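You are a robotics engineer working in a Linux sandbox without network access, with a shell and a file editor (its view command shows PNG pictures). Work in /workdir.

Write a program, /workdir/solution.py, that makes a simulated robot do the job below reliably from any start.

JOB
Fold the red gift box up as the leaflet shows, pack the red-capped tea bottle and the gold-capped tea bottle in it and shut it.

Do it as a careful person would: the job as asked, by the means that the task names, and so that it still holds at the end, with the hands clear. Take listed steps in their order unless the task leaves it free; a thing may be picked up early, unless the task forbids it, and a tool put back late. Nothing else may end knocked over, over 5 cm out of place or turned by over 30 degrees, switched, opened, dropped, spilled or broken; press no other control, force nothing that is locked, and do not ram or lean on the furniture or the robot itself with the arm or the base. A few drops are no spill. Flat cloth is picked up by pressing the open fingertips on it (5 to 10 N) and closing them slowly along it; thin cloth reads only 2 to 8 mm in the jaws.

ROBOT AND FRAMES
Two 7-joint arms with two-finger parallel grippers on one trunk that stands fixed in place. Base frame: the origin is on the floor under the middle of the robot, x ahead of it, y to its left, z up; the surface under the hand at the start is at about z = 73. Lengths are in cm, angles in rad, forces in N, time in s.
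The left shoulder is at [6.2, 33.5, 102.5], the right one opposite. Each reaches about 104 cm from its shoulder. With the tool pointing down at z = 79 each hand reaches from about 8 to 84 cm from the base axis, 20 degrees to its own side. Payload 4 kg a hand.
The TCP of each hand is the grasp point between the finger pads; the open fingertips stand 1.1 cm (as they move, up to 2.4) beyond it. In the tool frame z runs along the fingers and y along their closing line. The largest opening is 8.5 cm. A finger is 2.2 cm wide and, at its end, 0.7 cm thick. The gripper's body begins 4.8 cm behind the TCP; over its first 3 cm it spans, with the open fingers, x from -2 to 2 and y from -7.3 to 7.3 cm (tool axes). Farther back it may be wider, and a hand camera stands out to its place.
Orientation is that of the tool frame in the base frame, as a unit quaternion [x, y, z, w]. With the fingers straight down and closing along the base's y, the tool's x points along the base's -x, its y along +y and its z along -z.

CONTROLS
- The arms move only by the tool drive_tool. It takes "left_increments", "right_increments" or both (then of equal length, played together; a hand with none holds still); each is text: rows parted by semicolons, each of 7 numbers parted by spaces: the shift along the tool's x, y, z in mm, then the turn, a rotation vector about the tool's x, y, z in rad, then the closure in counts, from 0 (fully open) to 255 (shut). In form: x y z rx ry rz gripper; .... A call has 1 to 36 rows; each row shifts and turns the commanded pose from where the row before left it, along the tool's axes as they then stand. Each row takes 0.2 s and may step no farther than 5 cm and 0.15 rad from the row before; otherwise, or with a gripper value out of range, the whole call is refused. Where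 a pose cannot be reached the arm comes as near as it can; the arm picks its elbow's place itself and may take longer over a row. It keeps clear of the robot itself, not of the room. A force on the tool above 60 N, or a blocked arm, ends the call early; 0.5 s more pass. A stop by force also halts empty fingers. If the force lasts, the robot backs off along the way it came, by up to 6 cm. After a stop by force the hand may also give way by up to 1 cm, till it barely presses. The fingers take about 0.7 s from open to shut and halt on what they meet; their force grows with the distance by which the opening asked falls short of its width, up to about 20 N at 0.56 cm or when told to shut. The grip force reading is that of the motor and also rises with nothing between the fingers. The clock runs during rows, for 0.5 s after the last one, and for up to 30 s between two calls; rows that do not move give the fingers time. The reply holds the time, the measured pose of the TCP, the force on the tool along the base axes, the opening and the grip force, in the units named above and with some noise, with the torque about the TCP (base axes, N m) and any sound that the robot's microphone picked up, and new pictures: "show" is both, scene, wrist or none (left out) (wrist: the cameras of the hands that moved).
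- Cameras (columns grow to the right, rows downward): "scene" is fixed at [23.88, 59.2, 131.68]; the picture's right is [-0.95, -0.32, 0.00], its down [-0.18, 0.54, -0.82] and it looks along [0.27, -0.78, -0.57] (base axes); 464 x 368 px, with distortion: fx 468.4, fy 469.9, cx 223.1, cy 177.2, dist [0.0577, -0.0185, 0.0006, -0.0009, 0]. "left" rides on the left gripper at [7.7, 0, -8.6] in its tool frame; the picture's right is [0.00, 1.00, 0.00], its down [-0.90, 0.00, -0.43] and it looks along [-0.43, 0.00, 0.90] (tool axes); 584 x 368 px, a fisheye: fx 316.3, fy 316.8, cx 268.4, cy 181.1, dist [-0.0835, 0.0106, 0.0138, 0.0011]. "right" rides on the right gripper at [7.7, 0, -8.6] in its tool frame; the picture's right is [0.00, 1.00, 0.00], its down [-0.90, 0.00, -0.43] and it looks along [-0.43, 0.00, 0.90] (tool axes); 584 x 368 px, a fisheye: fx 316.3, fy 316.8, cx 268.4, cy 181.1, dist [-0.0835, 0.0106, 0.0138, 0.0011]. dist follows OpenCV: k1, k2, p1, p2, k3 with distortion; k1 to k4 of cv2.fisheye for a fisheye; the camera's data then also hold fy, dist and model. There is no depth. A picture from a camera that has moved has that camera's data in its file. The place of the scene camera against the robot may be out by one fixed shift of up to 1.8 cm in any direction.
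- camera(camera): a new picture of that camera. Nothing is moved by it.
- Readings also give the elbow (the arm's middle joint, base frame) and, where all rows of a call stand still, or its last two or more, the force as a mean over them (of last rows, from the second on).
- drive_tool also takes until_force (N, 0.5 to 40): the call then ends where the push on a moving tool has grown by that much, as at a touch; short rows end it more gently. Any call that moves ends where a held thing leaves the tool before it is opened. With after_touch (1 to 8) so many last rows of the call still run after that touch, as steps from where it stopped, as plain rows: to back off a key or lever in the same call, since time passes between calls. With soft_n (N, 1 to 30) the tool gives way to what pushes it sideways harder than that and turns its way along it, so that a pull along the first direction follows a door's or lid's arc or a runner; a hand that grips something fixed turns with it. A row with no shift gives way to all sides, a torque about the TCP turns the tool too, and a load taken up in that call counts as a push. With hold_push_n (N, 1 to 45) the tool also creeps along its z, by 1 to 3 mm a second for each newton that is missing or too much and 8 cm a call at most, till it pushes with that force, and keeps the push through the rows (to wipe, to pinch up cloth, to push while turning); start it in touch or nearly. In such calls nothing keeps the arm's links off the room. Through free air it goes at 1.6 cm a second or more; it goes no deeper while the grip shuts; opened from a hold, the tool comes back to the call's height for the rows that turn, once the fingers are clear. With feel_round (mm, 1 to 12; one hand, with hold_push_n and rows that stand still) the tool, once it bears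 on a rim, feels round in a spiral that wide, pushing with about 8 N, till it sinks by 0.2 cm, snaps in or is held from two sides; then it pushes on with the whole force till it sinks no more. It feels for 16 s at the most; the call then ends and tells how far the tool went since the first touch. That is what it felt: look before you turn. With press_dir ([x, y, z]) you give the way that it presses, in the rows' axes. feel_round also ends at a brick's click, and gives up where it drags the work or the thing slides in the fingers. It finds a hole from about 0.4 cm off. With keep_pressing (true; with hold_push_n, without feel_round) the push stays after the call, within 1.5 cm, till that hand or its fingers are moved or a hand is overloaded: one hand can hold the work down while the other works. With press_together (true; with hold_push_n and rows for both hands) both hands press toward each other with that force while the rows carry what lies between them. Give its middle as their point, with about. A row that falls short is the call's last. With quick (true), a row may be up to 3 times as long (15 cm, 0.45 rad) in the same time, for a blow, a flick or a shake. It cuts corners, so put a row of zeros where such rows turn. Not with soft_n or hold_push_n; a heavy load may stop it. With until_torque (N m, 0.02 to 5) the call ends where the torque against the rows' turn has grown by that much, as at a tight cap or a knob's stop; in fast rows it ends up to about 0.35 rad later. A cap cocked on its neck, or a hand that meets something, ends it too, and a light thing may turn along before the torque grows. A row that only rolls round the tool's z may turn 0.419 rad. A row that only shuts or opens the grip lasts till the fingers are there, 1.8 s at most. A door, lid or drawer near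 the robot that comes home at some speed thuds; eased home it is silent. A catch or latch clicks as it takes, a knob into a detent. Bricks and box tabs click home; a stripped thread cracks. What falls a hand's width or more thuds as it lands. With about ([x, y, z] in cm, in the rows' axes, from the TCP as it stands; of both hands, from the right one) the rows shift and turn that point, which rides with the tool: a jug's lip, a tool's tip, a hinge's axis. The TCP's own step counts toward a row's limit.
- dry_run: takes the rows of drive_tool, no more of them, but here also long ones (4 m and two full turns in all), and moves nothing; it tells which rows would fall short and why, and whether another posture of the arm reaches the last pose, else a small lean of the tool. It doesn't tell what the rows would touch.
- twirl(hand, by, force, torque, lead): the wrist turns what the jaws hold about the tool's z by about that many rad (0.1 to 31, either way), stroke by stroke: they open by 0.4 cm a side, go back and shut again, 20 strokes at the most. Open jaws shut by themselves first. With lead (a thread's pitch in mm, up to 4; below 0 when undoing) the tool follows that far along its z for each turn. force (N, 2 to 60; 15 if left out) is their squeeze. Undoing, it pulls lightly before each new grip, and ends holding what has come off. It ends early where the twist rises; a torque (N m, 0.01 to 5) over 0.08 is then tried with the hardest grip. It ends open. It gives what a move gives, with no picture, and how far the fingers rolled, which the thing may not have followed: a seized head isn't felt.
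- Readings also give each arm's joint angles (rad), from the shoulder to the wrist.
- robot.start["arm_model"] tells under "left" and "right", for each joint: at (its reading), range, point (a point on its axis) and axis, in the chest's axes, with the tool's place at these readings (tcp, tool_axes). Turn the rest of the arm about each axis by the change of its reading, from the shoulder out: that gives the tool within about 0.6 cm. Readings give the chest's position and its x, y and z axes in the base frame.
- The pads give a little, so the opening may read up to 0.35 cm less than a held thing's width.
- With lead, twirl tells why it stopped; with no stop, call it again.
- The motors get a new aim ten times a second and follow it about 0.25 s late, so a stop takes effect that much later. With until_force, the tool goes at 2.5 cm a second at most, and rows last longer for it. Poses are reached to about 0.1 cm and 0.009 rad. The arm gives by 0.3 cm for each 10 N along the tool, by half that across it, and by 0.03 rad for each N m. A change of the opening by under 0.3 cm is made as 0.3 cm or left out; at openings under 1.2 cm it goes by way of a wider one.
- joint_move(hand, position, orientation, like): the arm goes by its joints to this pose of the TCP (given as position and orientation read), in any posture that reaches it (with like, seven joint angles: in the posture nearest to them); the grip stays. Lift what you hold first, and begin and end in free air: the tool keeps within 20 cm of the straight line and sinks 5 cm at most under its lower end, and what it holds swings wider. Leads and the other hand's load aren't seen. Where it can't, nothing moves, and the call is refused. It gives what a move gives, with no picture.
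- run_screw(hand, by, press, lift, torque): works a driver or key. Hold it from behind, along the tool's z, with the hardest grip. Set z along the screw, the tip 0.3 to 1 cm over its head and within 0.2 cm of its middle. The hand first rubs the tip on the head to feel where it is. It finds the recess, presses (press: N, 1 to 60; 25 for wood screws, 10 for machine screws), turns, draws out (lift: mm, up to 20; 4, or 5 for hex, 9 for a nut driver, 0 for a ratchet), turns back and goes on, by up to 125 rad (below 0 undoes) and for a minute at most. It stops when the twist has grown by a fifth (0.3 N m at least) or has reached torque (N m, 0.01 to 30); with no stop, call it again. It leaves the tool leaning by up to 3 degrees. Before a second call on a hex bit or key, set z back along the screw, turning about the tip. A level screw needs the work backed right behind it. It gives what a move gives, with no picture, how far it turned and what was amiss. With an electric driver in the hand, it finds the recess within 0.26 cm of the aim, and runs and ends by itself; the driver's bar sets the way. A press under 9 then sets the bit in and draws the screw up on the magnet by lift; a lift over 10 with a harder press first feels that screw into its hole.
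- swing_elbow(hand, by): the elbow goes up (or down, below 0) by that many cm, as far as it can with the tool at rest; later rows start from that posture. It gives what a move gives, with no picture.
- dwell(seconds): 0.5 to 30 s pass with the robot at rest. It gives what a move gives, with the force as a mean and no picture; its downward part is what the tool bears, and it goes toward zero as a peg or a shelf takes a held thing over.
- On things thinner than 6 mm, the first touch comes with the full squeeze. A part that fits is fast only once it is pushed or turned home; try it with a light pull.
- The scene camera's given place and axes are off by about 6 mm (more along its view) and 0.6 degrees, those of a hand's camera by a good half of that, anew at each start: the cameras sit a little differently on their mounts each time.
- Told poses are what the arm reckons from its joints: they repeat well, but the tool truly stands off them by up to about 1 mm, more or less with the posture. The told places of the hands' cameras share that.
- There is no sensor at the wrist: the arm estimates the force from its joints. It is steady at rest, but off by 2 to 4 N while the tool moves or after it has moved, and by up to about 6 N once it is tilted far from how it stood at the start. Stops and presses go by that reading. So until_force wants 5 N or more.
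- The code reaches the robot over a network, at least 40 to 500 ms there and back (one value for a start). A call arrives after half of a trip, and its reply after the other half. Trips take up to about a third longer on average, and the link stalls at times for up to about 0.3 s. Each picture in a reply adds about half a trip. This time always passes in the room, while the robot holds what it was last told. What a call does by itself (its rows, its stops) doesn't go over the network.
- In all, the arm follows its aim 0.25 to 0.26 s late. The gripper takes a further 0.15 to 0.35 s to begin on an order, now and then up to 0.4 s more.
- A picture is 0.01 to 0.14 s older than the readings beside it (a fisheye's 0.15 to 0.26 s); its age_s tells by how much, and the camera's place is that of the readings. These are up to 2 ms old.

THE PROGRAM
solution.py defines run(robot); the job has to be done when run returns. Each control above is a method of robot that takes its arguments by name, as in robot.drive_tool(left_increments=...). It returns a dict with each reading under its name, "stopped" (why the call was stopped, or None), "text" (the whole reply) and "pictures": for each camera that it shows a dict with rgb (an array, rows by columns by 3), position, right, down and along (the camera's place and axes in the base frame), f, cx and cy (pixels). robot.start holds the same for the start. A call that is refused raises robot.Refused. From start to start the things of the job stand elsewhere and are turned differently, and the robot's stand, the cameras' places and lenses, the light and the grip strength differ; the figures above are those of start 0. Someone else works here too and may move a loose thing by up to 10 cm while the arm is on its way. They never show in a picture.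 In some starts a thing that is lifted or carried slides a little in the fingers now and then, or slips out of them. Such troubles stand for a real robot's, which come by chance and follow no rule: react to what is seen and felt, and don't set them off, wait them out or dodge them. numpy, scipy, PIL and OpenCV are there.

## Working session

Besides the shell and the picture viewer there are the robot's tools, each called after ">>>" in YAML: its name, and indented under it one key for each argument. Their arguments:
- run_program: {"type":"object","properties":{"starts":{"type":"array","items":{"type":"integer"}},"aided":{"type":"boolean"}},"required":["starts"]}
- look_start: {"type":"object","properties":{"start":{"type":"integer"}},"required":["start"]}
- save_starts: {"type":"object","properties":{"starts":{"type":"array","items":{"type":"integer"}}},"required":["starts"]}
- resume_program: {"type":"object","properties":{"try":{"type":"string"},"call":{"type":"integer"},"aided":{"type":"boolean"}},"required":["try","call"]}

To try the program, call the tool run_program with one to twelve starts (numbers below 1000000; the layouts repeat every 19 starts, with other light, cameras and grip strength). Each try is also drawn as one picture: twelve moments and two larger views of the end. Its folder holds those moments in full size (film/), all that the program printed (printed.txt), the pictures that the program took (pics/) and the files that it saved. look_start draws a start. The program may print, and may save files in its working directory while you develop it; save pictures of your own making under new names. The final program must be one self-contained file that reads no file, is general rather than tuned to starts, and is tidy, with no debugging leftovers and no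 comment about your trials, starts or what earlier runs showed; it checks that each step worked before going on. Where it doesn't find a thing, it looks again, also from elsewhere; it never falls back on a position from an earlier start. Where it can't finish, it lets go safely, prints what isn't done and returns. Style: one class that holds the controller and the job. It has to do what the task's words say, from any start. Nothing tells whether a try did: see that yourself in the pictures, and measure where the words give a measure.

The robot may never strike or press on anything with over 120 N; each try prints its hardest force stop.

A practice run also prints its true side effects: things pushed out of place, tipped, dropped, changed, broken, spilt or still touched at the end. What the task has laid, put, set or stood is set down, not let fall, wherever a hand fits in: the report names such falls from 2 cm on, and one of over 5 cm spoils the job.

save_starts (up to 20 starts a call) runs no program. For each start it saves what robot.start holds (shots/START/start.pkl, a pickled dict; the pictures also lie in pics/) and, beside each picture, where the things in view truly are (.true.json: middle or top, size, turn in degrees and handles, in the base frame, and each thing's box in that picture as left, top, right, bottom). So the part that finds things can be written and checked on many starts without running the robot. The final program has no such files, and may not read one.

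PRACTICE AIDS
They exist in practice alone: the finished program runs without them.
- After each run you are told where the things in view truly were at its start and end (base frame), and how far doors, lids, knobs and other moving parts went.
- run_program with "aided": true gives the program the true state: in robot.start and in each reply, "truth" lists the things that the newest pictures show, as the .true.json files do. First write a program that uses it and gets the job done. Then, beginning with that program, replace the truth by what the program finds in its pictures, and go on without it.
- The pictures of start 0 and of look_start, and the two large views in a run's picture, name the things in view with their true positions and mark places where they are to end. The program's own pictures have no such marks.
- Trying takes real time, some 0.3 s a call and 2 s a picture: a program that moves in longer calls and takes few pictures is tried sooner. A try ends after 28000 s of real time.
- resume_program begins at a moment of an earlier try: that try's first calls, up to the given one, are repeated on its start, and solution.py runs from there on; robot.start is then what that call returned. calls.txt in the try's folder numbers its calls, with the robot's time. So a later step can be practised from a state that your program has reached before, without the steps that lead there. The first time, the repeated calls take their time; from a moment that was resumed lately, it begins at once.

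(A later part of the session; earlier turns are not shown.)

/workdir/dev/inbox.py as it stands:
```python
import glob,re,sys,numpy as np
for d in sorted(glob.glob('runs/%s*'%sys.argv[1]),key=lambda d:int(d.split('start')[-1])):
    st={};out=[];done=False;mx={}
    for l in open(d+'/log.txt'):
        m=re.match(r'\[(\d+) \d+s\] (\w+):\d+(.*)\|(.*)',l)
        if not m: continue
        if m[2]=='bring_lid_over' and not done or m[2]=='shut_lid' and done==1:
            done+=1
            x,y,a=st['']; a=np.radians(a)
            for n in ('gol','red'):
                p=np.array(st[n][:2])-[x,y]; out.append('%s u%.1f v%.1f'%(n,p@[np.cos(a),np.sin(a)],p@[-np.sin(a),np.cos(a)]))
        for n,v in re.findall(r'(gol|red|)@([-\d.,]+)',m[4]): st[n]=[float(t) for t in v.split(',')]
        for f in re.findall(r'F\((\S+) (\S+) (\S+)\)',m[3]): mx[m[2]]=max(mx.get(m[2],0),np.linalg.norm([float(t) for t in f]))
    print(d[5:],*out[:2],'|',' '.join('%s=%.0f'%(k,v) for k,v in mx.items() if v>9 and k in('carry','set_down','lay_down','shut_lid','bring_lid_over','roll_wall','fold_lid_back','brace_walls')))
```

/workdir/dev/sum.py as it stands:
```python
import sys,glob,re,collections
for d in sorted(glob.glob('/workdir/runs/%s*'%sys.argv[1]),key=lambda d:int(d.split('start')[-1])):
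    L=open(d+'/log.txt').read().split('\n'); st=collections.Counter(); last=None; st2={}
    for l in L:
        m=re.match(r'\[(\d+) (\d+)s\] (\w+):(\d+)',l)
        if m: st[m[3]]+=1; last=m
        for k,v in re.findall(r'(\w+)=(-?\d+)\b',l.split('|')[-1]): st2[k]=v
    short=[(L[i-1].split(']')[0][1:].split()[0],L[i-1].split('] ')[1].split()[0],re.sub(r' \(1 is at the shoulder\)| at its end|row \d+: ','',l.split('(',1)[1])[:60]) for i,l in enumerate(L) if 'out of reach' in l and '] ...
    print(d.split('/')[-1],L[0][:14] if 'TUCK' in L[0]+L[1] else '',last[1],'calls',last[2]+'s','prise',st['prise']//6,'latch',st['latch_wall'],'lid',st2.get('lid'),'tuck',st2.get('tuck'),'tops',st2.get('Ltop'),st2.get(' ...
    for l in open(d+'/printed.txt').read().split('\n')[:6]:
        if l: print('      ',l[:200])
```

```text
truly, at the start (base frame, cm): red gift box middle [44.4, 3.2, 73.1], turned -121.0 degrees; red-capped tea bottle middle [58.0, 43.2, 80.3], turned -9.0 degrees; red gift box inside top [44.8, 3.0, 73.3], turned -121.0 degrees; gold-capped tea bottle middle [65.6, -23.5, 80.3], turned -139.0 degrees; red bottle cap middle [58.0, 43.2, 87.2], turned -9.0 degrees; yellow lane tag middle [50.5, -67.7, 75.7], turned -90.0 degrees; red gift box left front ear middle [42.3, 18.9, 73.1], turned to -0.0 degrees (shut 90.0, open 0.0); red gift box left inner wall middle [55.0, 20.5, 73.1], turned to 0.0 degrees (shut 90.0, open 0.0); red gift box left wall top middle [53.1, 17.4, 73.1], turned to 0.0 degrees (shut 90.0, open 0.0); red gift box left outer wall middle [51.2, 14.3, 73.1], turned to 0.0 degrees (shut 90.0, open 0.0); tag rack middle [50.5, -76.5, 73.9], turned -90.0 degrees; red gift box left back ear middle [59.3, 8.6, 73.1], turned to 0.0 degrees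 (shut 90.0, open 0.0); red gift box front wall middle [35.9, 8.4, 73.1], turned to 0.0 degrees (shut 90.0, open 0.0); red gift box back wall middle [53.0, -2.1, 73.1], turned to -0.0 degrees (shut 90.0, open 0.0); red gift box left lid wing middle [67.3, 2.2, 73.1], turned to 0.0 degrees (shut 90.0, open 0.0); red gift box right front ear middle [29.6, -2.2, 73.1], turned to -0.0 degrees (shut 90.0, open 0.0)
truly, at the end (base frame, cm): red gift box middle [50.9, -0.4, 73.1], turned -93.0 degrees; red gift box left wall top middle [51.4, 8.9, 79.9], turned to 82.1 degrees (shut 90.0, open 0.0); red gift box right wall top middle [50.5, -9.7, 79.8], turned to 91.7 degrees (shut 90.0, open 0.0); red gift box left lid wing middle [51.3, 8.0, 77.1], turned to 92.6 degrees (shut 90.0, open 0.0); red gift box left outer wall middle [51.4, 9.2, 76.5], turned to 89.6 degrees (shut 90.0, open 0.0); red gift box left inner wall middle [51.3, 8.5, 76.6], turned to 97.3 degrees (shut 90.0, open 0.0); red gift box right lid wing middle [50.5, -8.8, 77.1], turned to 92.4 degrees (shut 90.0, open 0.0); red gift box right outer wall middle [50.5, -10.0, 76.5], turned to 89.6 degrees (shut 90.0, open 0.0); red gift box right inner wall middle [50.5, -9.3, 76.5], turned to 87.7 degrees (shut 90.0, open 0.0); red gift box lid middle [51.0, -0.4, 79.6], turned to 90.9 degrees (shut 90.0, open 0.0); red gift box front wall middle [44.2, -0.1, 76.5], turned to 89.3 degrees (shut 90.0, open 0.0); red gift box back wall middle [57.6, -0.7, 76.5], turned to 91.1 degrees (shut 90.0, open 0.0)
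truly, parts that move: red gift box left front ear turns from 90 (shut) to 0 (open) degrees: -0 at the start, -0 to 148.7 on the way, 89.6 at the end; red gift box left inner wall turns from 90 (shut) to 0 (open) degrees: 0 at the start, 0 to 154.7 on the way, 97.3 at the end; red gift box left wall top turns from 90 (shut) to 0 (open) degrees: 0 at the start, 0 to 83.3 on the way, 82.1 at the end; red gift box left outer wall turns from 90 (shut) to 0 (open) degrees: 0 at the start, 0 to 90.5 on the way, 89.6 at the end; red gift box left back ear turns from 90 (shut) to 0 (open) degrees: 0 at the start, -0.4 to 150.9 on the way, 89.6 at the end; red gift box front wall turns from 90 (shut) to 0 (open) degrees: 0 at the start, 0 to 132.8 on the way, 89.3 at the end; red gift box back wall turns from 90 (shut) to 0 (open) degrees: -0 at the start, -0 to 134.6 on the way, 91.1 at the end; red gift box left lid wing turns from 90 (shut) to 0 (open) degrees: 0 at the start, 0 to 157.8 on the way, 92.6 at the end
The box is folded up, packed with both bottles and shut.

start 593: the program ran to its end; ended at 1170 s after 473 calls; force stops 0; side effects: none; picture: runs/065_start593/film.png
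truly, at the start (base frame, cm): red gift box middle [49.6, -1.2, 73.1], turned -45.0 degrees; red-capped tea bottle middle [39.3, 37.4, 80.3], turned 105.0 degrees; red gift box inside top [49.8, -0.9, 73.3], turned -45.0 degrees; gold-capped tea bottle middle [48.9, -31.0, 80.3], turned -44.0 degrees; gold bottle cap middle [48.9, -31.0, 87.2], turned -44.0 degrees; red bottle cap middle [39.3, 37.4, 87.2], turned 105.0 degrees; red gift box right front ear middle [51.2, -16.9, 73.1], turned to -0.0 degrees (shut 90.0, open 0.0); red gift box right outer wall middle [58.7, -10.4, 73.1], turned to 0.0 degrees (shut 90.0, open 0.0); red gift box right wall top middle [61.3, -13.0, 73.1], turned to 0.0 degrees (shut 90.0, open 0.0); red gift box right inner wall middle [63.9, -15.6, 73.1], turned to 0.0 degrees (shut 90.0, open 0.0); red gift box front wall middle [42.4, -8.3, 73.1], turned to 0.0 degrees (shut 90.0, open 0.0); red gift box left lid wing middle [56.0, 20.8, 73.1], turned to 0.0 degrees (shut 90.0, open 0.0); red gift box left back ear middle [47.9, 14.5, 73.1], turned to 0.0 degrees (shut 90.0, open 0.0); red gift box right back ear middle [65.3, -3.0, 73.1], turned to 0.0 degrees (shut 90.0, open 0.0); red gift box left inner wall middle [35.2, 13.2, 73.1], turned to 0.0 degrees (shut 90.0, open 0.0); red gift box left wall top middle [37.8, 10.6, 73.1], turned to 0.0 degrees (shut 90.0, open 0.0)
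truly, at the end (base frame, cm): red gift box left wall top middle [51.1, 8.5, 79.9], turned to 79.2 degrees (shut 90.0, open 0.0); red gift box right wall top middle [51.6, -10.1, 79.9], turned to 87.0 degrees (shut 90.0, open 0.0); red gift box left lid wing middle [51.1, 7.6, 77.1], turned to 92.8 degrees (shut 90.0, open 0.0); red gift box left outer wall middle [51.1, 8.8, 76.5], turned to 89.7 degrees (shut 90.0, open 0.0); red gift box left inner wall middle [51.1, 8.1, 76.7], turned to 100.1 degrees (shut 90.0, open 0.0); red gift box right lid wing middle [51.6, -9.2, 77.1], turned to 92.5 degrees (shut 90.0, open 0.0); red gift box right outer wall middle [51.6, -10.5, 76.5], turned to 89.6 degrees (shut 90.0, open 0.0); red gift box right inner wall middle [51.6, -9.7, 76.6], turned to 92.4 degrees (shut 90.0, open 0.0); red gift box lid middle [51.4, -0.8, 79.6], turned to 90.9 degrees (shut 90.0, open 0.0); red gift box front wall middle [44.6, -1.0, 76.5], turned to 89.2 degrees (shut 90.0, open 0.0); red gift box back wall middle [58.0, -0.6, 76.5], turned to 91.1 degrees (shut 90.0, open 0.0)
truly, parts that move: red gift box right front ear turns from 90 (shut) to 0 (open) degrees: -0 at the start, -0 to 147.4 on the way, 89.6 at the end; red gift box right outer wall turns from 90 (shut) to 0 (open) degrees: 0 at the start, 0 to 90.5 on the way, 89.6 at the end; red gift box right wall top turns from 90 (shut) to 0 (open) degrees: 0 at the start, 0 to 88.6 on the way, 87 at the end; red gift box right inner wall turns from 90 (shut) to 0 (open) degrees: 0 at the start, 0 to 151.9 on the way, 92.4 at the end; red gift box front wall turns from 90 (shut) to 0 (open) degrees: 0 at the start, 0 to 132.8 on the way, 89.2 at the end; red gift box left lid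 wing turns from 90 (shut) to 0 (open) degrees: 0 at the start, 0 to 159.2 on the way, 92.8 at the end; red gift box left back ear turns from 90 (shut) to 0 (open) degrees: 0 at the start, -0.7 to 151.5 on the way, 89.6 at the end; red gift box right back ear turns from 90 (shut) to 0 (open) degrees: 0 at the start, -0.8 to 151.4 on the way, 89.6 at the end
The box is folded up, packed with both bottles and shut.

start 613: the program ran to its end; ended at 1184 s after 436 calls; force stops 0; side effects: none; picture: runs/065_start613/film.png
truly, at the start (base frame, cm): red gift box middle [44.6, -0.3, 73.1], turned -62.0 degrees; red-capped tea bottle middle [37.5, 29.9, 80.3], turned -120.0 degrees; red gift box inside top [45.0, -0.1, 73.3], turned -62.0 degrees; gold-capped tea bottle middle [44.8, -33.6, 80.3], turned 114.0 degrees; gold bottle cap middle [44.8, -33.6, 87.2], turned 114.0 degrees; red bottle cap middle [37.5, 29.9, 87.2], turned -120.0 degrees; red gift box right inner wall middle [54.2, -18.2, 73.1], turned to 0.0 degrees (shut 90.0, open 0.0); red gift box left lid wing middle [57.0, 18.9, 73.1], turned to 0.0 degrees (shut 90.0, open 0.0); red gift box right wall top middle [52.5, -15.0, 73.1], turned to 0.0 degrees (shut 90.0, open 0.0); red gift box left back ear middle [47.5, 15.2, 73.1], turned to 0.0 degrees (shut 90.0, open 0.0); red gift box right outer wall middle [50.8, -11.8, 73.1], turned to 0.0 degrees (shut 90.0, open 0.0); red gift box right front ear middle [41.7, -15.9, 73.1], turned to -0.0 degrees (shut 90.0, open 0.0); red gift box lid middle [62.2, 9.1, 73.1], turned to -0.0 degrees (shut 90.0, open 0.0); red gift box right back ear middle [59.2, -6.5, 73.1], turned to 0.0 degrees (shut 90.0, open 0.0); red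 gift box tuck flap middle [70.5, 13.7, 73.1], turned to -0.0 degrees (shut 90.0, open 0.0); red gift box left wall top middle [36.7, 14.4, 73.1], turned to 0.0 degrees (shut 90.0, open 0.0)
truly, at the end (base frame, cm): red gift box left wall top middle [50.8, 8.9, 79.9], turned to 82.7 degrees (shut 90.0, open 0.0); red gift box right wall top middle [50.5, -9.7, 79.9], turned to 87.3 degrees (shut 90.0, open 0.0); red gift box left lid wing middle [50.8, 8.0, 77.1], turned to 92.8 degrees (shut 90.0, open 0.0); red gift box left outer wall middle [50.8, 9.2, 76.5], turned to 89.6 degrees (shut 90.0, open 0.0); red gift box left inner wall middle [50.8, 8.5, 76.6], turned to 96.7 degrees (shut 90.0, open 0.0); red gift box right lid wing middle [50.5, -8.7, 77.1], turned to 93.7 degrees (shut 90.0, open 0.0); red gift box right outer wall middle [50.5, -10.1, 76.5], turned to 89.6 degrees (shut 90.0, open 0.0); red gift box right inner wall middle [50.5, -9.4, 76.6], turned to 92.1 degrees (shut 90.0, open 0.0); red gift box lid middle [50.7, -0.4, 79.6], turned to 90.9 degrees (shut 90.0, open 0.0); red gift box front wall middle [43.9, -0.3, 76.5], turned to 89.2 degrees (shut 90.0, open 0.0); red gift box back wall middle [57.3, -0.5, 76.5], turned to 91.1 degrees (shut 90.0, open 0.0)
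truly, parts that move: red gift box right inner wall turns from 90 (shut) to 0 (open) degrees: 0 at the start, 0 to 152 on the way, 92.1 at the end; red gift box left lid wing turns from 90 (shut) to 0 (open) degrees: 0 at the start, 0 to 159.3 on the way, 92.8 at the end; red gift box right wall top turns from 90 (shut) to 0 (open) degrees: 0 at the start, 0 to 88.8 on the way, 87.3 at the end; red gift box left back ear turns from 90 (shut) to 0 (open) degrees: 0 at the start, -0.3 to 152.7 on the way, 89.6 at the end; red gift box right outer wall turns from 90 (shut) to 0 (open) degrees: 0 at the start, 0 to 90.5 on the way, 89.6 at the end; red gift box right front ear turns from 90 (shut) to 0 (open) degrees: -0 at the start, -0 to 147.7 on the way, 89.6 at the end; red gift box lid turns from 90 (shut) to 0 (open) degrees: -0 at the start, -104.7 to 90.9 on the way, 90.9 at the end; red gift box right back ear turns from 90 (shut) to 0 (open) degrees: 0 at the start, -0.4 to 149.2 on the way, 89.6 at the end
The box is folded up, packed with both bottles and shut.

start 633: the program ran to its end; ended at 1143 s after 446 calls; force stops 0; side effects: none; picture: runs/065_start633/film.png
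truly, at the start (base frame, cm): red gift box middle [38.4, -10.1, 73.1], turned -91.0 degrees; red-capped tea bottle middle [50.7, 30.4, 80.3], turned -56.0 degrees; red gift box inside top [38.8, -10.1, 73.3], turned -91.0 degrees; gold-capped tea bottle middle [49.0, -41.9, 80.3], turned 115.0 degrees; red bottle cap middle [50.7, 30.4, 87.2], turned -56.0 degrees; gold bottle cap middle [49.0, -41.9, 87.2], turned 115.0 degrees; red gift box left back ear middle [48.6, 2.0, 73.1], turned to 0.0 degrees (shut 90.0, open 0.0); red gift box left lid wing middle [58.8, 0.4, 73.1], turned to 0.0 degrees (shut 90.0, open 0.0); red gift box left inner wall middle [38.9, 10.2, 73.1], turned to 0.0 degrees (shut 90.0, open 0.0); red gift box left wall top middle [38.8, 6.6, 73.1], turned to 0.0 degrees (shut 90.0, open 0.0); red gift box left outer wall middle [38.7, 2.9, 73.1], turned to 0.0 degrees (shut 90.0, open 0.0); red gift box back wall middle [48.5, -10.4, 73.1], turned to -0.0 degrees (shut 90.0, open 0.0); red gift box lid middle [58.4, -10.6, 73.1], turned to -0.0 degrees (shut 90.0, open 0.0); red gift box right back ear middle [48.1, -22.7, 73.1], turned to 0.0 degrees (shut 90.0, open 0.0); red gift box right wall top middle [38.0, -26.8, 73.1], turned to 0.0 degrees (shut 90.0, open 0.0); red gift box right outer wall middle [38.1, -23.1, 73.1], turned to 0.0 degrees (shut 90.0, open 0.0)
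truly, at the end (base frame, cm): red gift box left wall top middle [51.1, 9.1, 79.9], turned to 83.2 degrees (shut 90.0, open 0.0); red gift box right wall top middle [50.9, -9.6, 79.9], turned to 81.1 degrees (shut 90.0, open 0.0); red gift box left lid wing middle [51.1, 8.1, 77.1], turned to 94.4 degrees (shut 90.0, open 0.0); red gift box left outer wall middle [51.1, 9.4, 76.5], turned to 89.6 degrees (shut 90.0, open 0.0); red gift box left inner wall middle [51.1, 8.7, 76.6], turned to 96.2 degrees (shut 90.0, open 0.0); red gift box right lid wing middle [50.9, -8.6, 77.1], turned to 93.0 degrees (shut 90.0, open 0.0); red gift box right outer wall middle [50.9, -9.9, 76.5], turned to 89.7 degrees (shut 90.0, open 0.0); red gift box right inner wall middle [50.9, -9.2, 76.7], turned to 98.2 degrees (shut 90.0, open 0.0); red gift box lid middle [51.0, -0.2, 79.6], turned to 90.9 degrees (shut 90.0, open 0.0); red gift box front wall middle [44.3, -0.2, 76.5], turned to 89.2 degrees (shut 90.0, open 0.0); red gift box back wall middle [57.6, -0.3, 76.5], turned to 91.1 degrees (shut 90.0, open 0.0); gift box leaflet middle [84.1, -10.0, 86.3], turned -90.0 degrees
truly, parts that move: red gift box left back ear turns from 90 (shut) to 0 (open) degrees: 0 at the start, -0.6 to 152.6 on the way, 89.6 at the end; red gift box left lid wing turns from 90 (shut) to 0 (open) degrees: 0 at the start, 0 to 160.2 on the way, 94.4 at the end; red gift box left inner wall turns from 90 (shut) to 0 (open) degrees: 0 at the start, 0 to 154.6 on the way, 96.2 at the end; red gift box left wall top turns from 90 (shut) to 0 (open) degrees: 0 at the start, 0 to 84.4 on the way, 83.2 at the end; red gift box left outer wall turns from 90 (shut) to 0 (open) degrees: 0 at the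 start, 0 to 90.5 on the way, 89.6 at the end; red gift box back wall turns from 90 (shut) to 0 (open) degrees: -0 at the start, -0 to 134.7 on the way, 91.1 at the end; red gift box lid turns from 90 (shut) to 0 (open) degrees: -0 at the start, -107.1 to 90.9 on the way, 90.9 at the end; red gift box right back ear turns from 90 (shut) to 0 (open) degrees: 0 at the start, -0.6 to 147.7 on the way, 89.6 at the end
The box is folded up, packed with both bottles and shut.

start 653: the program ran to its end; ended at 1176 s after 455 calls; force stops 0; side effects: none; picture: runs/065_start653/film.png
truly, at the start (base frame, cm): red gift box middle [44.2, 6.7, 73.1], turned -89.0 degrees; red-capped tea bottle middle [60.7, 25.6, 80.3], turned 123.0 degrees; red gift box inside top [44.6, 6.7, 73.3], turned -89.0 degrees; gold-capped tea bottle middle [71.3, -30.5, 80.3], turned 16.0 degrees; red bottle cap middle [60.7, 25.6, 87.2], turned 123.0 degrees; yellow lane tag middle [50.5, -67.7, 75.7], turned -90.0 degrees; red gift box left back ear middle [53.9, 19.2, 73.1], turned to 0.0 degrees (shut 90.0, open 0.0); red gift box left outer wall middle [43.9, 19.7, 73.1], turned to 0.0 degrees (shut 90.0, open 0.0); red gift box left wall top middle [43.8, 23.3, 73.1], turned to 0.0 degrees (shut 90.0, open 0.0); red gift box left inner wall middle [43.7, 27.0, 73.1], turned to 0.0 degrees (shut 90.0, open 0.0); tag rack middle [50.5, -76.5, 73.9], turned -90.0 degrees; red gift box back wall middle [54.3, 6.9, 73.1], turned to -0.0 degrees (shut 90.0, open 0.0); red gift box left lid wing middle [64.0, 18.2, 73.1], turned to 0.0 degrees (shut 90.0, open 0.0); red gift box left front ear middle [34.0, 18.7, 73.1], turned to -0.0 degrees (shut 90.0, open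 0.0); red gift box lid middle [64.2, 7.2, 73.1], turned to -0.0 degrees (shut 90.0, open 0.0); red gift box front wall middle [34.2, 6.4, 73.1], turned to 0.0 degrees (shut 90.0, open 0.0)
truly, at the end (base frame, cm): red gift box left wall top middle [51.0, 8.9, 79.9], turned to 79.9 degrees (shut 90.0, open 0.0); red gift box right wall top middle [50.4, -9.7, 79.9], turned to 87.7 degrees (shut 90.0, open 0.0); red gift box left lid wing middle [50.9, 8.0, 77.1], turned to 93.3 degrees (shut 90.0, open 0.0); red gift box left outer wall middle [51.0, 9.3, 76.5], turned to 89.7 degrees (shut 90.0, open 0.0); red gift box left inner wall middle [51.0, 8.6, 76.7], turned to 99.4 degrees (shut 90.0, open 0.0); red gift box right lid wing middle [50.4, -8.7, 77.1], turned to 93.2 degrees (shut 90.0, open 0.0); red gift box right outer wall middle [50.4, -10.0, 76.5], turned to 89.6 degrees (shut 90.0, open 0.0); red gift box right inner wall middle [50.4, -9.3, 76.6], turned to 91.6 degrees (shut 90.0, open 0.0); red gift box lid middle [50.7, -0.4, 79.6], turned to 90.9 degrees (shut 90.0, open 0.0); red gift box front wall middle [43.9, -0.1, 76.5], turned to 89.3 degrees (shut 90.0, open 0.0); red gift box back wall middle [57.3, -0.6, 76.5], turned to 91.1 degrees (shut 90.0, open 0.0)
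truly, parts that move: red gift box left back ear turns from 90 (shut) to 0 (open) degrees: 0 at the start, -0.7 to 150.5 on the way, 89.6 at the end; red gift box left outer wall turns from 90 (shut) to 0 (open) degrees: 0 at the start, 0 to 90.5 on the way, 89.7 at the end; red gift box left wall top turns from 90 (shut) to 0 (open) degrees: 0 at the start, 0 to 81.2 on the way, 79.9 at the end; red gift box left inner wall turns from 90 (shut) to 0 (open) degrees: 0 at the start, 0 to 154.6 on the way, 99.4 at the end; red gift box back wall turns from 90 (shut) to 0 (open) degrees: -0 at the start, -0 to 134.8 on the way, 91.1 at the end; red gift box left lid wing turns from 90 (shut) to 0 (open) degrees: 0 at the start, 0 to 158.5 on the way, 93.3 at the end; red gift box left front ear turns from 90 (shut) to 0 (open) degrees: -0 at the start, -0 to 151.5 on the way, 89.6 at the end; red gift box lid turns from 90 (shut) to 0 (open) degrees: -0 at the start, -109.1 to 90.9 on the way, 90.9 at the end
The box is folded up, packed with both bottles and shut.

start 673: the program ran to its end; ended at 1183 s after 448 calls; force stops 0; side effects: none; picture: runs/065_start673/film.png
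truly, at the start (base frame, cm): red gift box middle [40.4, 4.7, 73.1], turned -124.0 degrees; red-capped tea bottle middle [49.7, 31.6, 80.3], turned -123.0 degrees; red gift box inside top [40.7, 4.5, 73.3], turned -124.0 degrees; gold-capped tea bottle middle [38.1, -32.8, 80.3], turned 96.0 degrees; red bottle cap middle [49.7, 31.6, 87.2], turned -123.0 degrees; gold bottle cap middle [38.1, -32.8, 87.2], turned 96.0 degrees; red gift box right lid wing middle [50.7, -15.7, 73.1], turned to 0.0 degrees (shut 90.0, open 0.0); red gift box left inner wall middle [51.9, 21.5, 73.1], turned to 0.0 degrees (shut 90.0, open 0.0); red gift box left wall top middle [49.8, 18.5, 73.1], turned to 0.0 degrees (shut 90.0, open 0.0); red gift box lid middle [56.8, -6.6, 73.1], turned to -0.0 degrees (shut 90.0, open 0.0); red gift box right back ear middle [41.6, -11.0, 73.1], turned to 0.0 degrees (shut 90.0, open 0.0); red gift box left front ear middle [39.2, 20.5, 73.1], turned to -0.0 degrees (shut 90.0, open 0.0); red gift box left outer wall middle [47.8, 15.5, 73.1], turned to 0.0 degrees (shut 90.0, open 0.0); red gift box tuck flap middle [64.7, -11.9, 73.1], turned to -0.0 degrees (shut 90.0, open 0.0); red gift box back wall middle [48.7, -1.0, 73.1], turned to -0.0 degrees (shut 90.0, open 0.0); red gift box left back ear middle [55.5, 9.3, 73.1], turned to 0.0 degrees (shut 90.0, open 0.0)
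truly, at the end (base frame, cm): red gift box left wall top middle [50.8, 8.6, 79.9], turned to 80.2 degrees (shut 90.0, open 0.0); red gift box right wall top middle [50.6, -10.1, 79.8], turned to 90.7 degrees (shut 90.0, open 0.0); red gift box left lid wing middle [50.8, 7.6, 77.1], turned to 93.0 degrees (shut 90.0, open 0.0); red gift box left outer wall middle [50.8, 8.9, 76.5], turned to 89.7 degrees (shut 90.0, open 0.0); red gift box left inner wall middle [50.8, 8.2, 76.7], turned to 99.1 degrees (shut 90.0, open 0.0); red gift box right lid wing middle [50.6, -9.1, 77.1], turned to 92.3 degrees (shut 90.0, open 0.0); red gift box right outer wall middle [50.6, -10.4, 76.5], turned to 89.6 degrees (shut 90.0, open 0.0); red gift box right inner wall middle [50.6, -9.7, 76.5], turned to 88.7 degrees (shut 90.0, open 0.0); red gift box lid middle [50.7, -0.7, 79.6], turned to 90.9 degrees (shut 90.0, open 0.0); red gift box front wall middle [43.9, -0.7, 76.5], turned to 89.2 degrees (shut 90.0, open 0.0); red gift box back wall middle [57.3, -0.8, 76.5], turned to 91.1 degrees (shut 90.0, open 0.0)
truly, parts that move: red gift box right lid wing turns from 90 (shut) to 0 (open) degrees: 0 at the start, 0 to 158.1 on the way, 92.3 at the end; red gift box left inner wall turns from 90 (shut) to 0 (open) degrees: 0 at the start, 0 to 154.6 on the way, 99.1 at the end; red gift box left wall top turns from 90 (shut) to 0 (open) degrees: 0 at the start, 0 to 81.5 on the way, 80.2 at the end; red gift box lid turns from 90 (shut) to 0 (open) degrees: -0 at the start, -105.2 to 90.9 on the way, 90.9 at the end; red gift box right back ear turns from 90 (shut) to 0 (open) degrees: 0 at the start, -0.5 to 147.8 on the way, 89.6 at the end; red gift box left front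 ear turns from 90 (shut) to 0 (open) degrees: -0 at the start, -0 to 151.2 on the way, 89.6 at the end; red gift box left outer wall turns from 90 (shut) to 0 (open) degrees: 0 at the start, 0 to 90.5 on the way, 89.7 at the end; red gift box tuck flap turns from 90 (shut) to 0 (open) degrees: -0 at the start, -0 to 141.5 on the way, 88.8 at the end
While trying to pack the red-capped bottle: stopped in row 4 (left hand): the held thing left the tool; the commanded pose is now the measured one.
The box is folded up, packed with both bottles and shut.

start 693: the program ran to its end; ended at 1130 s after 457 calls; force stops 0; side effects: none; picture: runs/065_start693/film.png
truly, at the start (base frame, cm): red gift box middle [42.7, 0.8, 73.1], turned -85.0 degrees; red-capped tea bottle middle [49.4, 37.6, 80.3], turned -170.0 degrees; red gift box inside top [43.1, 0.8, 73.3], turned -85.0 degrees; gold-capped tea bottle middle [70.6, -25.3, 80.3], turned -93.0 degrees; red bottle cap middle [49.4, 37.6, 87.2], turned -170.0 degrees; yellow lane tag middle [50.5, -72.7, 75.7], turned -90.0 degrees; tag rack middle [50.5, -81.5, 73.9], turned -90.0 degrees; red gift box left inner wall middle [40.8, 21.0, 73.1], turned to 0.0 degrees (shut 90.0, open 0.0); red gift box left wall top middle [41.2, 17.4, 73.1], turned to 0.0 degrees (shut 90.0, open 0.0); red gift box left back ear middle [51.4, 14.0, 73.1], turned to 0.0 degrees (shut 90.0, open 0.0); red gift box left outer wall middle [41.5, 13.7, 73.1], turned to 0.0 degrees (shut 90.0, open 0.0); red gift box left lid wing middle [61.7, 13.7, 73.1], turned to 0.0 degrees (shut 90.0, open 0.0); red gift box left front ear middle [31.7, 12.1, 73.1], turned to -0.0 degrees (shut 90.0, open 0.0);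 red gift box back wall middle [52.8, 1.8, 73.1], turned to -0.0 degrees (shut 90.0, open 0.0); red gift box lid middle [62.6, 2.7, 73.1], turned to -0.0 degrees (shut 90.0, open 0.0); red gift box front wall middle [32.8, -0.2, 73.1], turned to 0.0 degrees (shut 90.0, open 0.0)
truly, at the end (base frame, cm): red gift box left wall top middle [50.6, 9.2, 79.9], turned to 85.2 degrees (shut 90.0, open 0.0); red gift box right wall top middle [50.5, -9.4, 79.8], turned to 90.5 degrees (shut 90.0, open 0.0); red gift box left lid wing middle [50.6, 8.3, 77.1], turned to 92.1 degrees (shut 90.0, open 0.0); red gift box left outer wall middle [50.6, 9.6, 76.5], turned to 89.6 degrees (shut 90.0, open 0.0); red gift box left inner wall middle [50.6, 8.9, 76.6], turned to 94.1 degrees (shut 90.0, open 0.0); red gift box right lid wing middle [50.5, -8.5, 77.1], turned to 92.7 degrees (shut 90.0, open 0.0); red gift box right outer wall middle [50.5, -9.7, 76.5], turned to 89.6 degrees (shut 90.0, open 0.0); red gift box right inner wall middle [50.5, -9.0, 76.5], turned to 88.9 degrees (shut 90.0, open 0.0); red gift box lid middle [50.6, -0.1, 79.6], turned to 90.9 degrees (shut 90.0, open 0.0); red gift box front wall middle [43.8, 0.0, 76.5], turned to 89.2 degrees (shut 90.0, open 0.0); red gift box back wall middle [57.2, -0.1, 76.5], turned to 91.1 degrees (shut 90.0, open 0.0)
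truly, parts that move: red gift box left inner wall turns from 90 (shut) to 0 (open) degrees: 0 at the start, 0 to 154.2 on the way, 94.1 at the end; red gift box left wall top turns from 90 (shut) to 0 (open) degrees: 0 at the start, 0 to 86.5 on the way, 85.2 at the end; red gift box left back ear turns from 90 (shut) to 0 (open) degrees: 0 at the start, -0.2 to 151 on the way, 89.6 at the end; red gift box left outer wall turns from 90 (shut) to 0 (open) degrees: 0 at the start, 0 to 90.5 on the way, 89.6 at the end; red gift box left lid wing turns from 90 (shut) to 0 (open) degrees: 0 at the start, 0 to 158.3 on the way, 92.1 at the end; red gift box left front ear turns from 90 (shut) to 0 (open) degrees: -0 at the start, -0 to 150.5 on the way, 89.6 at the end; red gift box back wall turns from 90 (shut) to 0 (open) degrees: -0 at the start, -0 to 134.3 on the way, 91.1 at the end; red gift box lid turns from 90 (shut) to 0 (open) degrees: -0 at the start, -106.7 to 90.9 on the way, 90.9 at the end
The box is folded up, packed with both bottles and shut.

start 713: the program ran to its end; ended at 1488 s after 526 calls; force stops 0; side effects: none; picture: runs/065_start713/film.png
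truly, at the start (base frame, cm): red gift box middle [50.4, 1.8, 73.1], turned -124.0 degrees; red-capped tea bottle middle [41.2, 30.9, 80.3], turned 153.0 degrees; red gift box inside top [50.7, 1.5, 73.3], turned -124.0 degrees; gold-capped tea bottle middle [62.4, -30.9, 80.3], turned 143.0 degrees; red bottle cap middle [41.2, 30.9, 87.2], turned 153.0 degrees; red gift box left inner wall middle [61.6, 18.7, 73.1], turned to 0.0 degrees (shut 90.0, open 0.0); red gift box left front ear middle [48.9, 17.5, 73.1], turned to -0.0 degrees (shut 90.0, open 0.0); red gift box left wall top middle [59.6, 15.7, 73.1], turned to 0.0 degrees (shut 90.0, open 0.0); red gift box left outer wall middle [57.6, 12.6, 73.1], turned to 0.0 degrees (shut 90.0, open 0.0); red gift box left back ear middle [65.5, 6.6, 73.1], turned to 0.0 degrees (shut 90.0, open 0.0); red gift box front wall middle [42.0, 7.3, 73.1], turned to 0.0 degrees (shut 90.0, open 0.0); ice tube middle [56.0, 61.5, 76.3], turned -90.0 degrees; red tasting sign middle [47.0, 62.0, 77.4], turned -90.0 degrees; ice tube cap middle [64.5, 61.5, 73.8], turned -90.0 degrees; tap button middle [41.5, 63.7, 74.8], turned -90.0 degrees; red gift box back wall middle [58.8, -3.8, 73.1], turned to -0.0 degrees (shut 90.0, open 0.0)
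truly, at the end (base frame, cm): red gift box left wall top middle [51.3, 8.7, 79.9], turned to 80.8 degrees (shut 90.0, open 0.0); red gift box right wall top middle [51.3, -9.9, 79.9], turned to 88.5 degrees (shut 90.0, open 0.0); red gift box left lid wing middle [51.3, 7.8, 77.1], turned to 93.0 degrees (shut 90.0, open 0.0); red gift box left outer wall middle [51.3, 9.0, 76.5], turned to 89.7 degrees (shut 90.0, open 0.0); red gift box left inner wall middle [51.3, 8.3, 76.7], turned to 98.5 degrees (shut 90.0, open 0.0); red gift box right lid wing middle [51.3, -9.0, 77.1], turned to 93.5 degrees (shut 90.0, open 0.0); red gift box right outer wall middle [51.3, -10.3, 76.5], turned to 89.6 degrees (shut 90.0, open 0.0); red gift box right inner wall middle [51.3, -9.5, 76.6], turned to 90.9 degrees (shut 90.0, open 0.0); red gift box lid middle [51.4, -0.6, 79.6], turned to 90.9 degrees (shut 90.0, open 0.0); red gift box front wall middle [44.6, -0.6, 76.5], turned to 89.2 degrees (shut 90.0, open 0.0); red gift box back wall middle [58.0, -0.6, 76.5], turned to 91.1 degrees (shut 90.0, open 0.0)
truly, parts that move: red gift box left inner wall turns from 90 (shut) to 0 (open) degrees: 0 at the start, 0 to 154.6 on the way, 98.5 at the end; red gift box left front ear turns from 90 (shut) to 0 (open) degrees: -0 at the start, -0 to 149.5 on the way, 89.6 at the end; red gift box left wall top turns from 90 (shut) to 0 (open) degrees: 0 at the start, 0 to 82.2 on the way, 80.8 at the end; red gift box left outer wall turns from 90 (shut) to 0 (open) degrees: 0 at the start, 0 to 90.5 on the way, 89.7 at the end; red gift box left back ear turns from 90 (shut) to 0 (open) degrees: 0 at the start, -0.3 to 151.4 on the way, 89.6 at the end; red gift box front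 wall turns from 90 (shut) to 0 (open) degrees: 0 at the start, 0 to 132.4 on the way, 89.2 at the end; red gift box back wall turns from 90 (shut) to 0 (open) degrees: -0 at the start, -0 to 134.5 on the way, 91.1 at the end; red gift box right front ear turns from 90 (shut) to 0 (open) degrees: -0 at the start, -0 to 148 on the way, 89.6 at the end
The box is folded up, packed with both bottles and shut.

start 733: the program ran to its end; ended at 1095 s after 439 calls; force stops 0; side effects: none; picture: runs/065_start733/film.png
truly, at the start (base frame, cm): red gift box middle [49.8, -4.0, 73.1], turned -116.0 degrees; red-capped tea bottle middle [54.5, 37.9, 80.3], turned 107.0 degrees; red gift box inside top [50.2, -4.2, 73.3], turned -116.0 degrees; gold-capped tea bottle middle [73.8, -32.0, 80.3], turned -179.0 degrees; red bottle cap middle [54.5, 37.9, 87.2], turned 107.0 degrees; red gift box left front ear middle [46.2, 11.4, 73.1], turned to -0.0 degrees (shut 90.0, open 0.0); red gift box left inner wall middle [58.7, 14.3, 73.1], turned to 0.0 degrees (shut 90.0, open 0.0); red gift box left wall top middle [57.1, 11.0, 73.1], turned to 0.0 degrees (shut 90.0, open 0.0); red gift box left outer wall middle [55.5, 7.7, 73.1], turned to 0.0 degrees (shut 90.0, open 0.0); yellow lane tag middle [55.5, -72.7, 75.7], turned -90.0 degrees; red gift box front wall middle [40.8, 0.3, 73.1], turned to 0.0 degrees (shut 90.0, open 0.0); red gift box left back ear middle [64.1, 2.8, 73.1], turned to 0.0 degrees (shut 90.0, open 0.0); tag rack middle [55.5, -81.5, 73.9], turned -90.0 degrees; red gift box back wall middle [58.9, -8.4, 73.1], turned to -0.0 degrees (shut 90.0, open 0.0); red gift box left lid wing middle [72.7, -2.8, 73.1], turned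 to 0.0 degrees (shut 90.0, open 0.0); red gift box right front ear middle [35.6, -10.8, 73.1], turned to -0.0 degrees (shut 90.0, open 0.0)
truly, at the end (base frame, cm): red gift box left wall top middle [50.9, 9.1, 79.9], turned to 82.5 degrees (shut 90.0, open 0.0); red gift box right wall top middle [51.0, -9.6, 79.9], turned to 86.4 degrees (shut 90.0, open 0.0); red gift box left lid wing middle [50.9, 8.1, 77.1], turned to 92.9 degrees (shut 90.0, open 0.0); red gift box left outer wall middle [50.9, 9.4, 76.5], turned to 89.6 degrees (shut 90.0, open 0.0); red gift box left inner wall middle [50.9, 8.7, 76.6], turned to 96.8 degrees (shut 90.0, open 0.0); red gift box right lid wing middle [51.0, -8.6, 77.1], turned to 92.4 degrees (shut 90.0, open 0.0); red gift box right outer wall middle [51.0, -9.9, 76.5], turned to 89.6 degrees (shut 90.0, open 0.0); red gift box right inner wall middle [51.0, -9.2, 76.6], turned to 93.0 degrees (shut 90.0, open 0.0); red gift box lid middle [51.0, -0.2, 79.6], turned to 90.9 degrees (shut 90.0, open 0.0); red gift box front wall middle [44.2, -0.3, 76.5], turned to 89.2 degrees (shut 90.0, open 0.0); red gift box back wall middle [57.6, -0.2, 76.5], turned to 91.1 degrees (shut 90.0, open 0.0)
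truly, parts that move: red gift box left front ear turns from 90 (shut) to 0 (open) degrees: -0 at the start, -0 to 149.4 on the way, 89.6 at the end; red gift box left inner wall turns from 90 (shut) to 0 (open) degrees: 0 at the start, 0 to 153.7 on the way, 96.8 at the end; red gift box left wall top turns from 90 (shut) to 0 (open) degrees: 0 at the start, 0 to 83.8 on the way, 82.5 at the end; red gift box left outer wall turns from 90 (shut) to 0 (open) degrees: 0 at the start, 0 to 90.5 on the way, 89.6 at the end; red gift box front wall turns from 90 (shut) to 0 (open) degrees: 0 at the start, 0 to 132.5 on the way, 89.2 at the end; red gift box left back ear turns from 90 (shut) to 0 (open) degrees: 0 at the start, -0.5 to 150.8 on the way, 89.6 at the end; red gift box back wall turns from 90 (shut) to 0 (open) degrees: -0 at the start, -0.4 to 134.6 on the way, 91.1 at the end; red gift box left lid wing turns from 90 (shut) to 0 (open) degrees: 0 at the start, 0 to 158.9 on the way, 92.9 at the end
The box is folded up, packed with both bottles and shut.
```

```bash
cd /workdir && python3 dev/sum.py 065 | cut -c1-240 | grep -v "The box is folded"; python3 dev/inbox.py 065 | cut -c1-200
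```

```text
065_start513  458 calls 1173s prise 6 latch 35 lid 88 tuck 87 tops 90 91 short 0 []
065_start533  435 calls 1132s prise 6 latch 21 lid 88 tuck 88 tops 86 86 short 0 []
065_start553  457 calls 1180s prise 7 latch 25 lid 88 tuck 88 tops 84 93 short 3 [('57', 'crease:663', 'the arm would meet the other arm; short by 0.3 cm and 0.0 ra'), ('58', 'crease:663', 'the arm would meet the other arm; short by 1.0 cm 
       While trying to fold the front wall up: a pose was out of reach.
065_start573  448 calls 1201s prise 6 latch 34 lid 88 tuck 83 tops 83 92 short 0 []
065_start593  473 calls 1170s prise 7 latch 40 lid 87 tuck 88 tops 90 88 short 0 []
065_start613  436 calls 1184s prise 6 latch 21 lid 88 tuck 88 tops 84 88 short 0 []
065_start633  446 calls 1143s prise 6 latch 23 lid 88 tuck 88 tops 84 82 short 0 []
065_start653  455 calls 1176s prise 6 latch 21 lid 87 tuck 88 tops 90 88 short 0 []
065_start673  448 calls 1183s prise 6 latch 25 lid 88 tuck 88 tops 81 92 short 0 []
       While trying to pack the red-capped bottle: stopped in row 4 (left hand): the held thing left the tool; the commanded pose is now the measured one.
065_start693  457 calls 1130s prise 6 latch 35 lid 87 tuck 88 tops 86 92 short 0 []
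065_start713  526 calls 1488s prise 10 latch 20 lid 88 tuck 82 tops 81 90 short 0 []
065_start733  439 calls 1095s prise 6 latch 24 lid 88 tuck 88 tops 84 88 short 0 []
065_start513 gol u-0.0 v-2.4 red u0.1 v3.1 | brace_walls=29 roll_wall=24 bring_lid_over=20
065_start533 gol u0.2 v-2.3 red u0.2 v3.5 | brace_walls=22 roll_wall=27 bring_lid_over=18
065_start553 gol u0.1 v-2.8 red u0.1 v3.3 | brace_walls=22 roll_wall=25 bring_lid_over=18 shut_lid=10
065_start573 gol u0.1 v-2.6 red u0.1 v3.0 | brace_walls=22 roll_wall=23 bring_lid_over=18
065_start593 gol u0.1 v-2.6 red u0.2 v3.5 | brace_walls=22 roll_wall=21 bring_lid_over=18
065_start613 gol u0.1 v-2.7 red u0.1 v2.9 | brace_walls=23 roll_wall=23 bring_lid_over=21
065_start633 gol u0.1 v-2.4 red u0.2 v3.4 | brace_walls=27 roll_wall=27 bring_lid_over=22
065_start653 gol u0.3 v-2.8 red u0.3 v3.2 | brace_walls=25 roll_wall=27 bring_lid_over=20
065_start673 gol u0.4 v-2.8 red u0.2 v3.3 | brace_walls=22 roll_wall=24 bring_lid_over=20
065_start693 gol u0.0 v-2.5 red u-0.1 v3.1 | brace_walls=22 roll_wall=28 bring_lid_over=16 shut_lid=9
065_start713 gol u0.2 v-2.1 red u0.2 v3.6 | brace_walls=19 roll_wall=24 bring_lid_over=19
065_start733 gol u0.2 v-3.0 red u0.3 v3.4 | brace_walls=21 roll_wall=24 bring_lid_over=17
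```

```bash
cd /workdir && grep -n -B8 -A16 "out of reach" runs/065_start553/log.txt | cut -c1-220 | head -50; echo ------; grep -n -B10 -A30 "PRINT While" runs/065_start673/log.txt | grep -v "straighten\|rise:\|take:" | cut -c1-200 | head -50
```

```text
60-[50 118s] hold:635 L(0.1 2.0 0.8) F(-7 -8 30) | 
61-[51 120s] prise:646 R(5.0 -15.8 1.0) F(0 1 1) | 
62-[52 123s] prise:647 R(5.0 -14.1 -0.0) F(1 -11 5) | @46.6,5.3,-88
63-[53 124s] prise:648 R(5.1 -13.9 0.3) F(1 -7 -2) | @46.8,5.3,-88 fwall=2
64-[54 126s] prise:649 R(5.0 -15.5 0.5) F(0 1 -1) | 
65-[55 128s] prise:650 R(5.0 -13.9 -0.0) F(1 -13 5) | 
66-[56 134s] prise:651 R(5.1 -10.8 5.6) F(1 -7 3) | @46.9,5.3,-87 fwall=57
67-[57 136s] crease:663 R(5.0 -7.1 5.4) F(-1 -4 0) | fwall=91
68:   ! right hand out of reach, approached as far as the arm can: row 8 (row 8: the arm would meet the other arm; short by 0.3 cm and 0.0 rad)
69-[58 137s] crease:663 R(5.0 -7.1 5.4) F(-1 -4 -0) | 
70:   ! right hand out of reach, approached as far as the arm can: row 1 (row 1: the arm would meet the other arm; short by 1.0 cm and 0.0 rad)
71-[59 138s] crease:663 R(5.0 -7.1 5.4) F(-1 -4 0) | 
72:   ! right hand out of reach, approached as far as the arm can: row 1 (row 1: the arm would meet the other arm; short by 1.4 cm and 0.0 rad)
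73:PRINT While trying to fold the front wall up: a pose was out of reach.
74-[60 141s] withdraw:360 L(0.0 3.3 3.8) F(1 1 1) R(5.0 -6.9 10.5) F(3 -1 -2) | @47.4,5.4,-87 t12 bwall=5 fwall=75 lid=4
75-   ! stopped in row 11 (left hand): the held thing left the tool; the commanded pose is now the measured one
76-[61 144s] withdraw:360 L(-0.1 3.5 18.8) F(1 -0 1) J6=1.89 R(5.1 -7.2 25.5) F(1 1 -1) | @47.1,5.3,-87 bwall=0 fwall=49 lid=-0
77-[62 147s] rise:336 L(-17.6 -4.2 31.6) F(1 -1 0) R(17.5 2.2 32.5) F(1 -4 -1) | 
78-[63 148s] straighten:343 L(-17.6 -4.1 31.6) F(0 -0 0) | 
79-[64 148s] straighten:343 R(17.5 2.2 32.4) F(1 -4 -1) | 
80-[65 150s] take:571 L(-17.6 -4.1 31.6) F(0 -1 0) R(17.5 2.2 32.4) F(1 -4 -1) | 
81-    V box 47.1,5.3,272.5 err -0.00 0.05 -0.5 agree 0.75 fwall=51(49)
82-[66 153s] approach:596 L(0.0 2.0 20.0) F(-0 -1 0) J6=1.87 R(11.0 -16.0 22.0) F(3 1 1) | 
83-    V hover shift 0.38 gain 1.002
84-[67 155s] hold:634 L(0.0 2.0 2.4) F(0 -0 0) | 
85-[68 157s] hold:635 L(0.0 2.0 0.8) F(-6 -7 29) | 
86-[69 159s] prise:646 R(5.1 -15.8 1.1) F(0 1 2) | 
87-[70 162s] prise:647 R(5.0 -13.6 -0.0) F(-1 -3 5) | 
88-[71 163s] prise:648 R(5.0 -13.5 0.5) F(-0 -1 1) | 
89-[72 164s] prise:649 R(5.0 -15.5 0.4) F(-2 1 2) | 
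------
405-    V bottle red 0.43 [49.82 14.21  0.    0.  ] err 0.29
406-[349 954s] hover:1033 L(-15.1 -0.5 25.8) F(-0 0 0) | 
407-    V bottle red 0.38 [49.82 14.21  0.    0.  ] err 0.29
408-[350 956s] carry:1060 L(-15.1 -0.5 13.8) F(-0 1 1) | 
409-[351 958s] carry:1061 L(-15.2 -0.5 12.6) F(-0 1 1) o3.91 | 
410-[352 958s] watch:601 | 
411-   ! taken
412-    V hover shift 0.00 gain 1.000
413-[353 960s] bring:1052 L(-15.1 -0.5 21.6) F(0 1 0) | red@49.9,14.3,80.3
414-   ! stopped in row 4 (left hand): the held thing left the tool; the commanded pose is now the measured one
415:PRINT While trying to pack the red-capped bottle: stopped in row 4 (left hand): the held thing left the tool; the commanded pose is now the measured one.
416-[354 962s] withdraw:360 L(-15.1 -0.5 21.6) F(-1 1 -1) R(17.5 2.5 32.4) F(0 -2 0) | 
421-    V box 50.5,-0.9,270.7 err 0.01 -0.16 -0.3 agree 0.81
422-    V bottle red 0.43 [49.96 13.91  0.    0.  ] err 0.39
423-[359 970s] hover:1033 L(-14.8 -0.4 25.8) F(-1 2 1) | 
424-    V bottle red 0.39 [49.81 14.06  0.    0.  ] err 0.25
425-[360 972s] carry:1060 L(-15.0 -0.5 13.8) F(-1 0 1) | 
426-[361 974s] carry:1061 L(-15.0 -0.5 12.6) F(-2 0 1) o3.88 | 
427-[362 974s] watch:601 | 
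428-   ! taken
429-    V hover shift 0.00 gain 1.000
430-[363 978s] bring:1052 L(5.0 0.4 22.3) F(-0 1 -2) o3.88 | red@51.2,-5.7,90.0
431-[364 982s] bring:1055 L(5.0 0.6 14.5) F(-1 2 -3) o3.88 | red@51.3,-5.7,82.2
432-[365 985s] bring:1055 L(5.0 0.5 13.0) F(-1 0 -2) o3.88 | red@51.2,-5.7,80.6
433-[366 986s] carry:1074 L(5.0 0.5 13.4) F(-0 1 0) o5.97 | 
434-[367 988s] carry:1075 L(5.0 0.5 22.3) F(0 1 1) o5.97 | 
439-    V box 50.5,-0.9,270.7 err 0.04 -0.15 -0.3 agree 0.85
440-    V bottle red 0.46 [51.09 -5.93  0.    0.  ] err 0.25
441-[372 998s] lay_down:1091 R(12.4 0.5 14.4) F(5 -1 2) o6.00 | 
442-[373 998s] watch:601 | 
443-   ! taken
444-    V hover shift 0.00 gain 1.000
445-[374 1000s] lay_down:1093 R(4.5 0.5 14.5) F(5 -2 1) o6.00 elb99 | 
```

```bash
cd /workdir && grep "V box" runs/065_start713/log.txt | cut -c1-170 | head -50
```

```text
    V box 50.5,2.2,236.6 err 0.11 0.40 0.6 agree 0.66
    V box 50.4,1.8,236.5 err -0.01 -0.05 0.5 agree 0.72
    V box 50.8,1.7,235.1 err -0.06 0.07 0.1 agree 0.71 fwall=-2(0)
    V box 51.3,1.5,233.8 err 0.03 -0.01 -0.2 agree 0.70 fwall=-2(0)
    V box 51.8,1.4,232.2 err -0.00 -0.04 0.2 agree 0.69 fwall=-2(0)
    V box 52.2,1.2,231.1 err -0.07 0.03 0.1 agree 0.69 fwall=-10(0)
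    V box 52.7,1.0,229.8 err 0.03 -0.02 -0.2 agree 0.81 fwall=79(77)
    V box 38.0,6.0,269.9 err -0.01 -0.00 -0.1 agree 0.72
    V box 37.6,5.4,272.6 err 0.02 -0.01 -0.4 agree 0.76 tuck=84(83)
    V box 37.7,5.4,272.1 err -0.01 -0.07 0.1 agree 0.76 Lwing=94(94)
    V box 37.8,5.4,272.4 err -0.01 0.02 0.4 agree 0.78 Rwing=95(94)
    V box 37.8,5.4,272.7 err 0.08 -0.01 -0.3 agree 0.83 bwall=77(76)
    V box 49.9,-0.1,270.0 err 0.04 -0.02 0.0 agree 0.88
    V box 50.0,-0.2,270.0 err 0.02 -0.06 0.0 agree 0.86 Rbear=92(87) Rfear=89(87)
    V box 50.1,-0.1,270.1 err 0.06 -0.01 0.1 agree 0.91 Lbear=89(89) Lfear=93(88)
    V box 50.1,-0.0,270.0 err -0.01 -0.02 0.0 agree 0.85 Rin=65(58)
    V box 50.2,0.1,269.7 err -0.03 -0.00 -0.3 agree 0.82 Rout=42(43) Rin=102(90)
    V box 50.7,-0.1,271.5 err -0.03 -0.15 0.5 agree 0.71 lid=-67(-68)
    V box 50.8,-0.2,272.7 err 0.08 -0.03 -0.3 agree 0.84 Lfear=91(80) Rout=89(90)
    V box 50.7,-0.3,272.9 err 0.04 -0.04 -0.1 agree 0.85 Lin=64(60)
    V box 50.9,-0.6,273.1 err 0.04 -0.10 0.1 agree 0.90 Lout=40(42) Lin=96(92)
    V box 51.1,-0.6,272.2 err 0.04 -0.05 0.2 agree 0.87 Lout=88(90)
    V box 51.1,-0.6,272.3 err 0.02 -0.08 0.3 agree 0.80
    V box 51.1,-0.6,272.2 err 0.02 -0.07 0.2 agree 0.79
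    V box 51.1,-0.6,272.3 err 0.00 -0.06 0.3 agree 0.84
    V box 51.2,-0.6,272.4 err 0.05 -0.08 0.4 agree 0.84
    V box 51.1,-0.6,272.3 err -0.01 -0.07 0.3 agree 0.79
    V box 51.1,-0.6,272.4 err 0.05 -0.07 0.4 agree 0.88
    V box 51.2,-0.5,272.2 err 0.13 -0.04 0.2 agree 0.96 lid=8(9) tuck=82(83)
    V box 51.4,-0.6,270.1 err 0.07 -0.02 0.1 agree 1.04 lid=82(91) tuck=88(89)
    V box 51.4,-0.6,270.2 err 0.10 -0.01 0.2 agree 1.03 lid=88(91) tuck=82(89)
```

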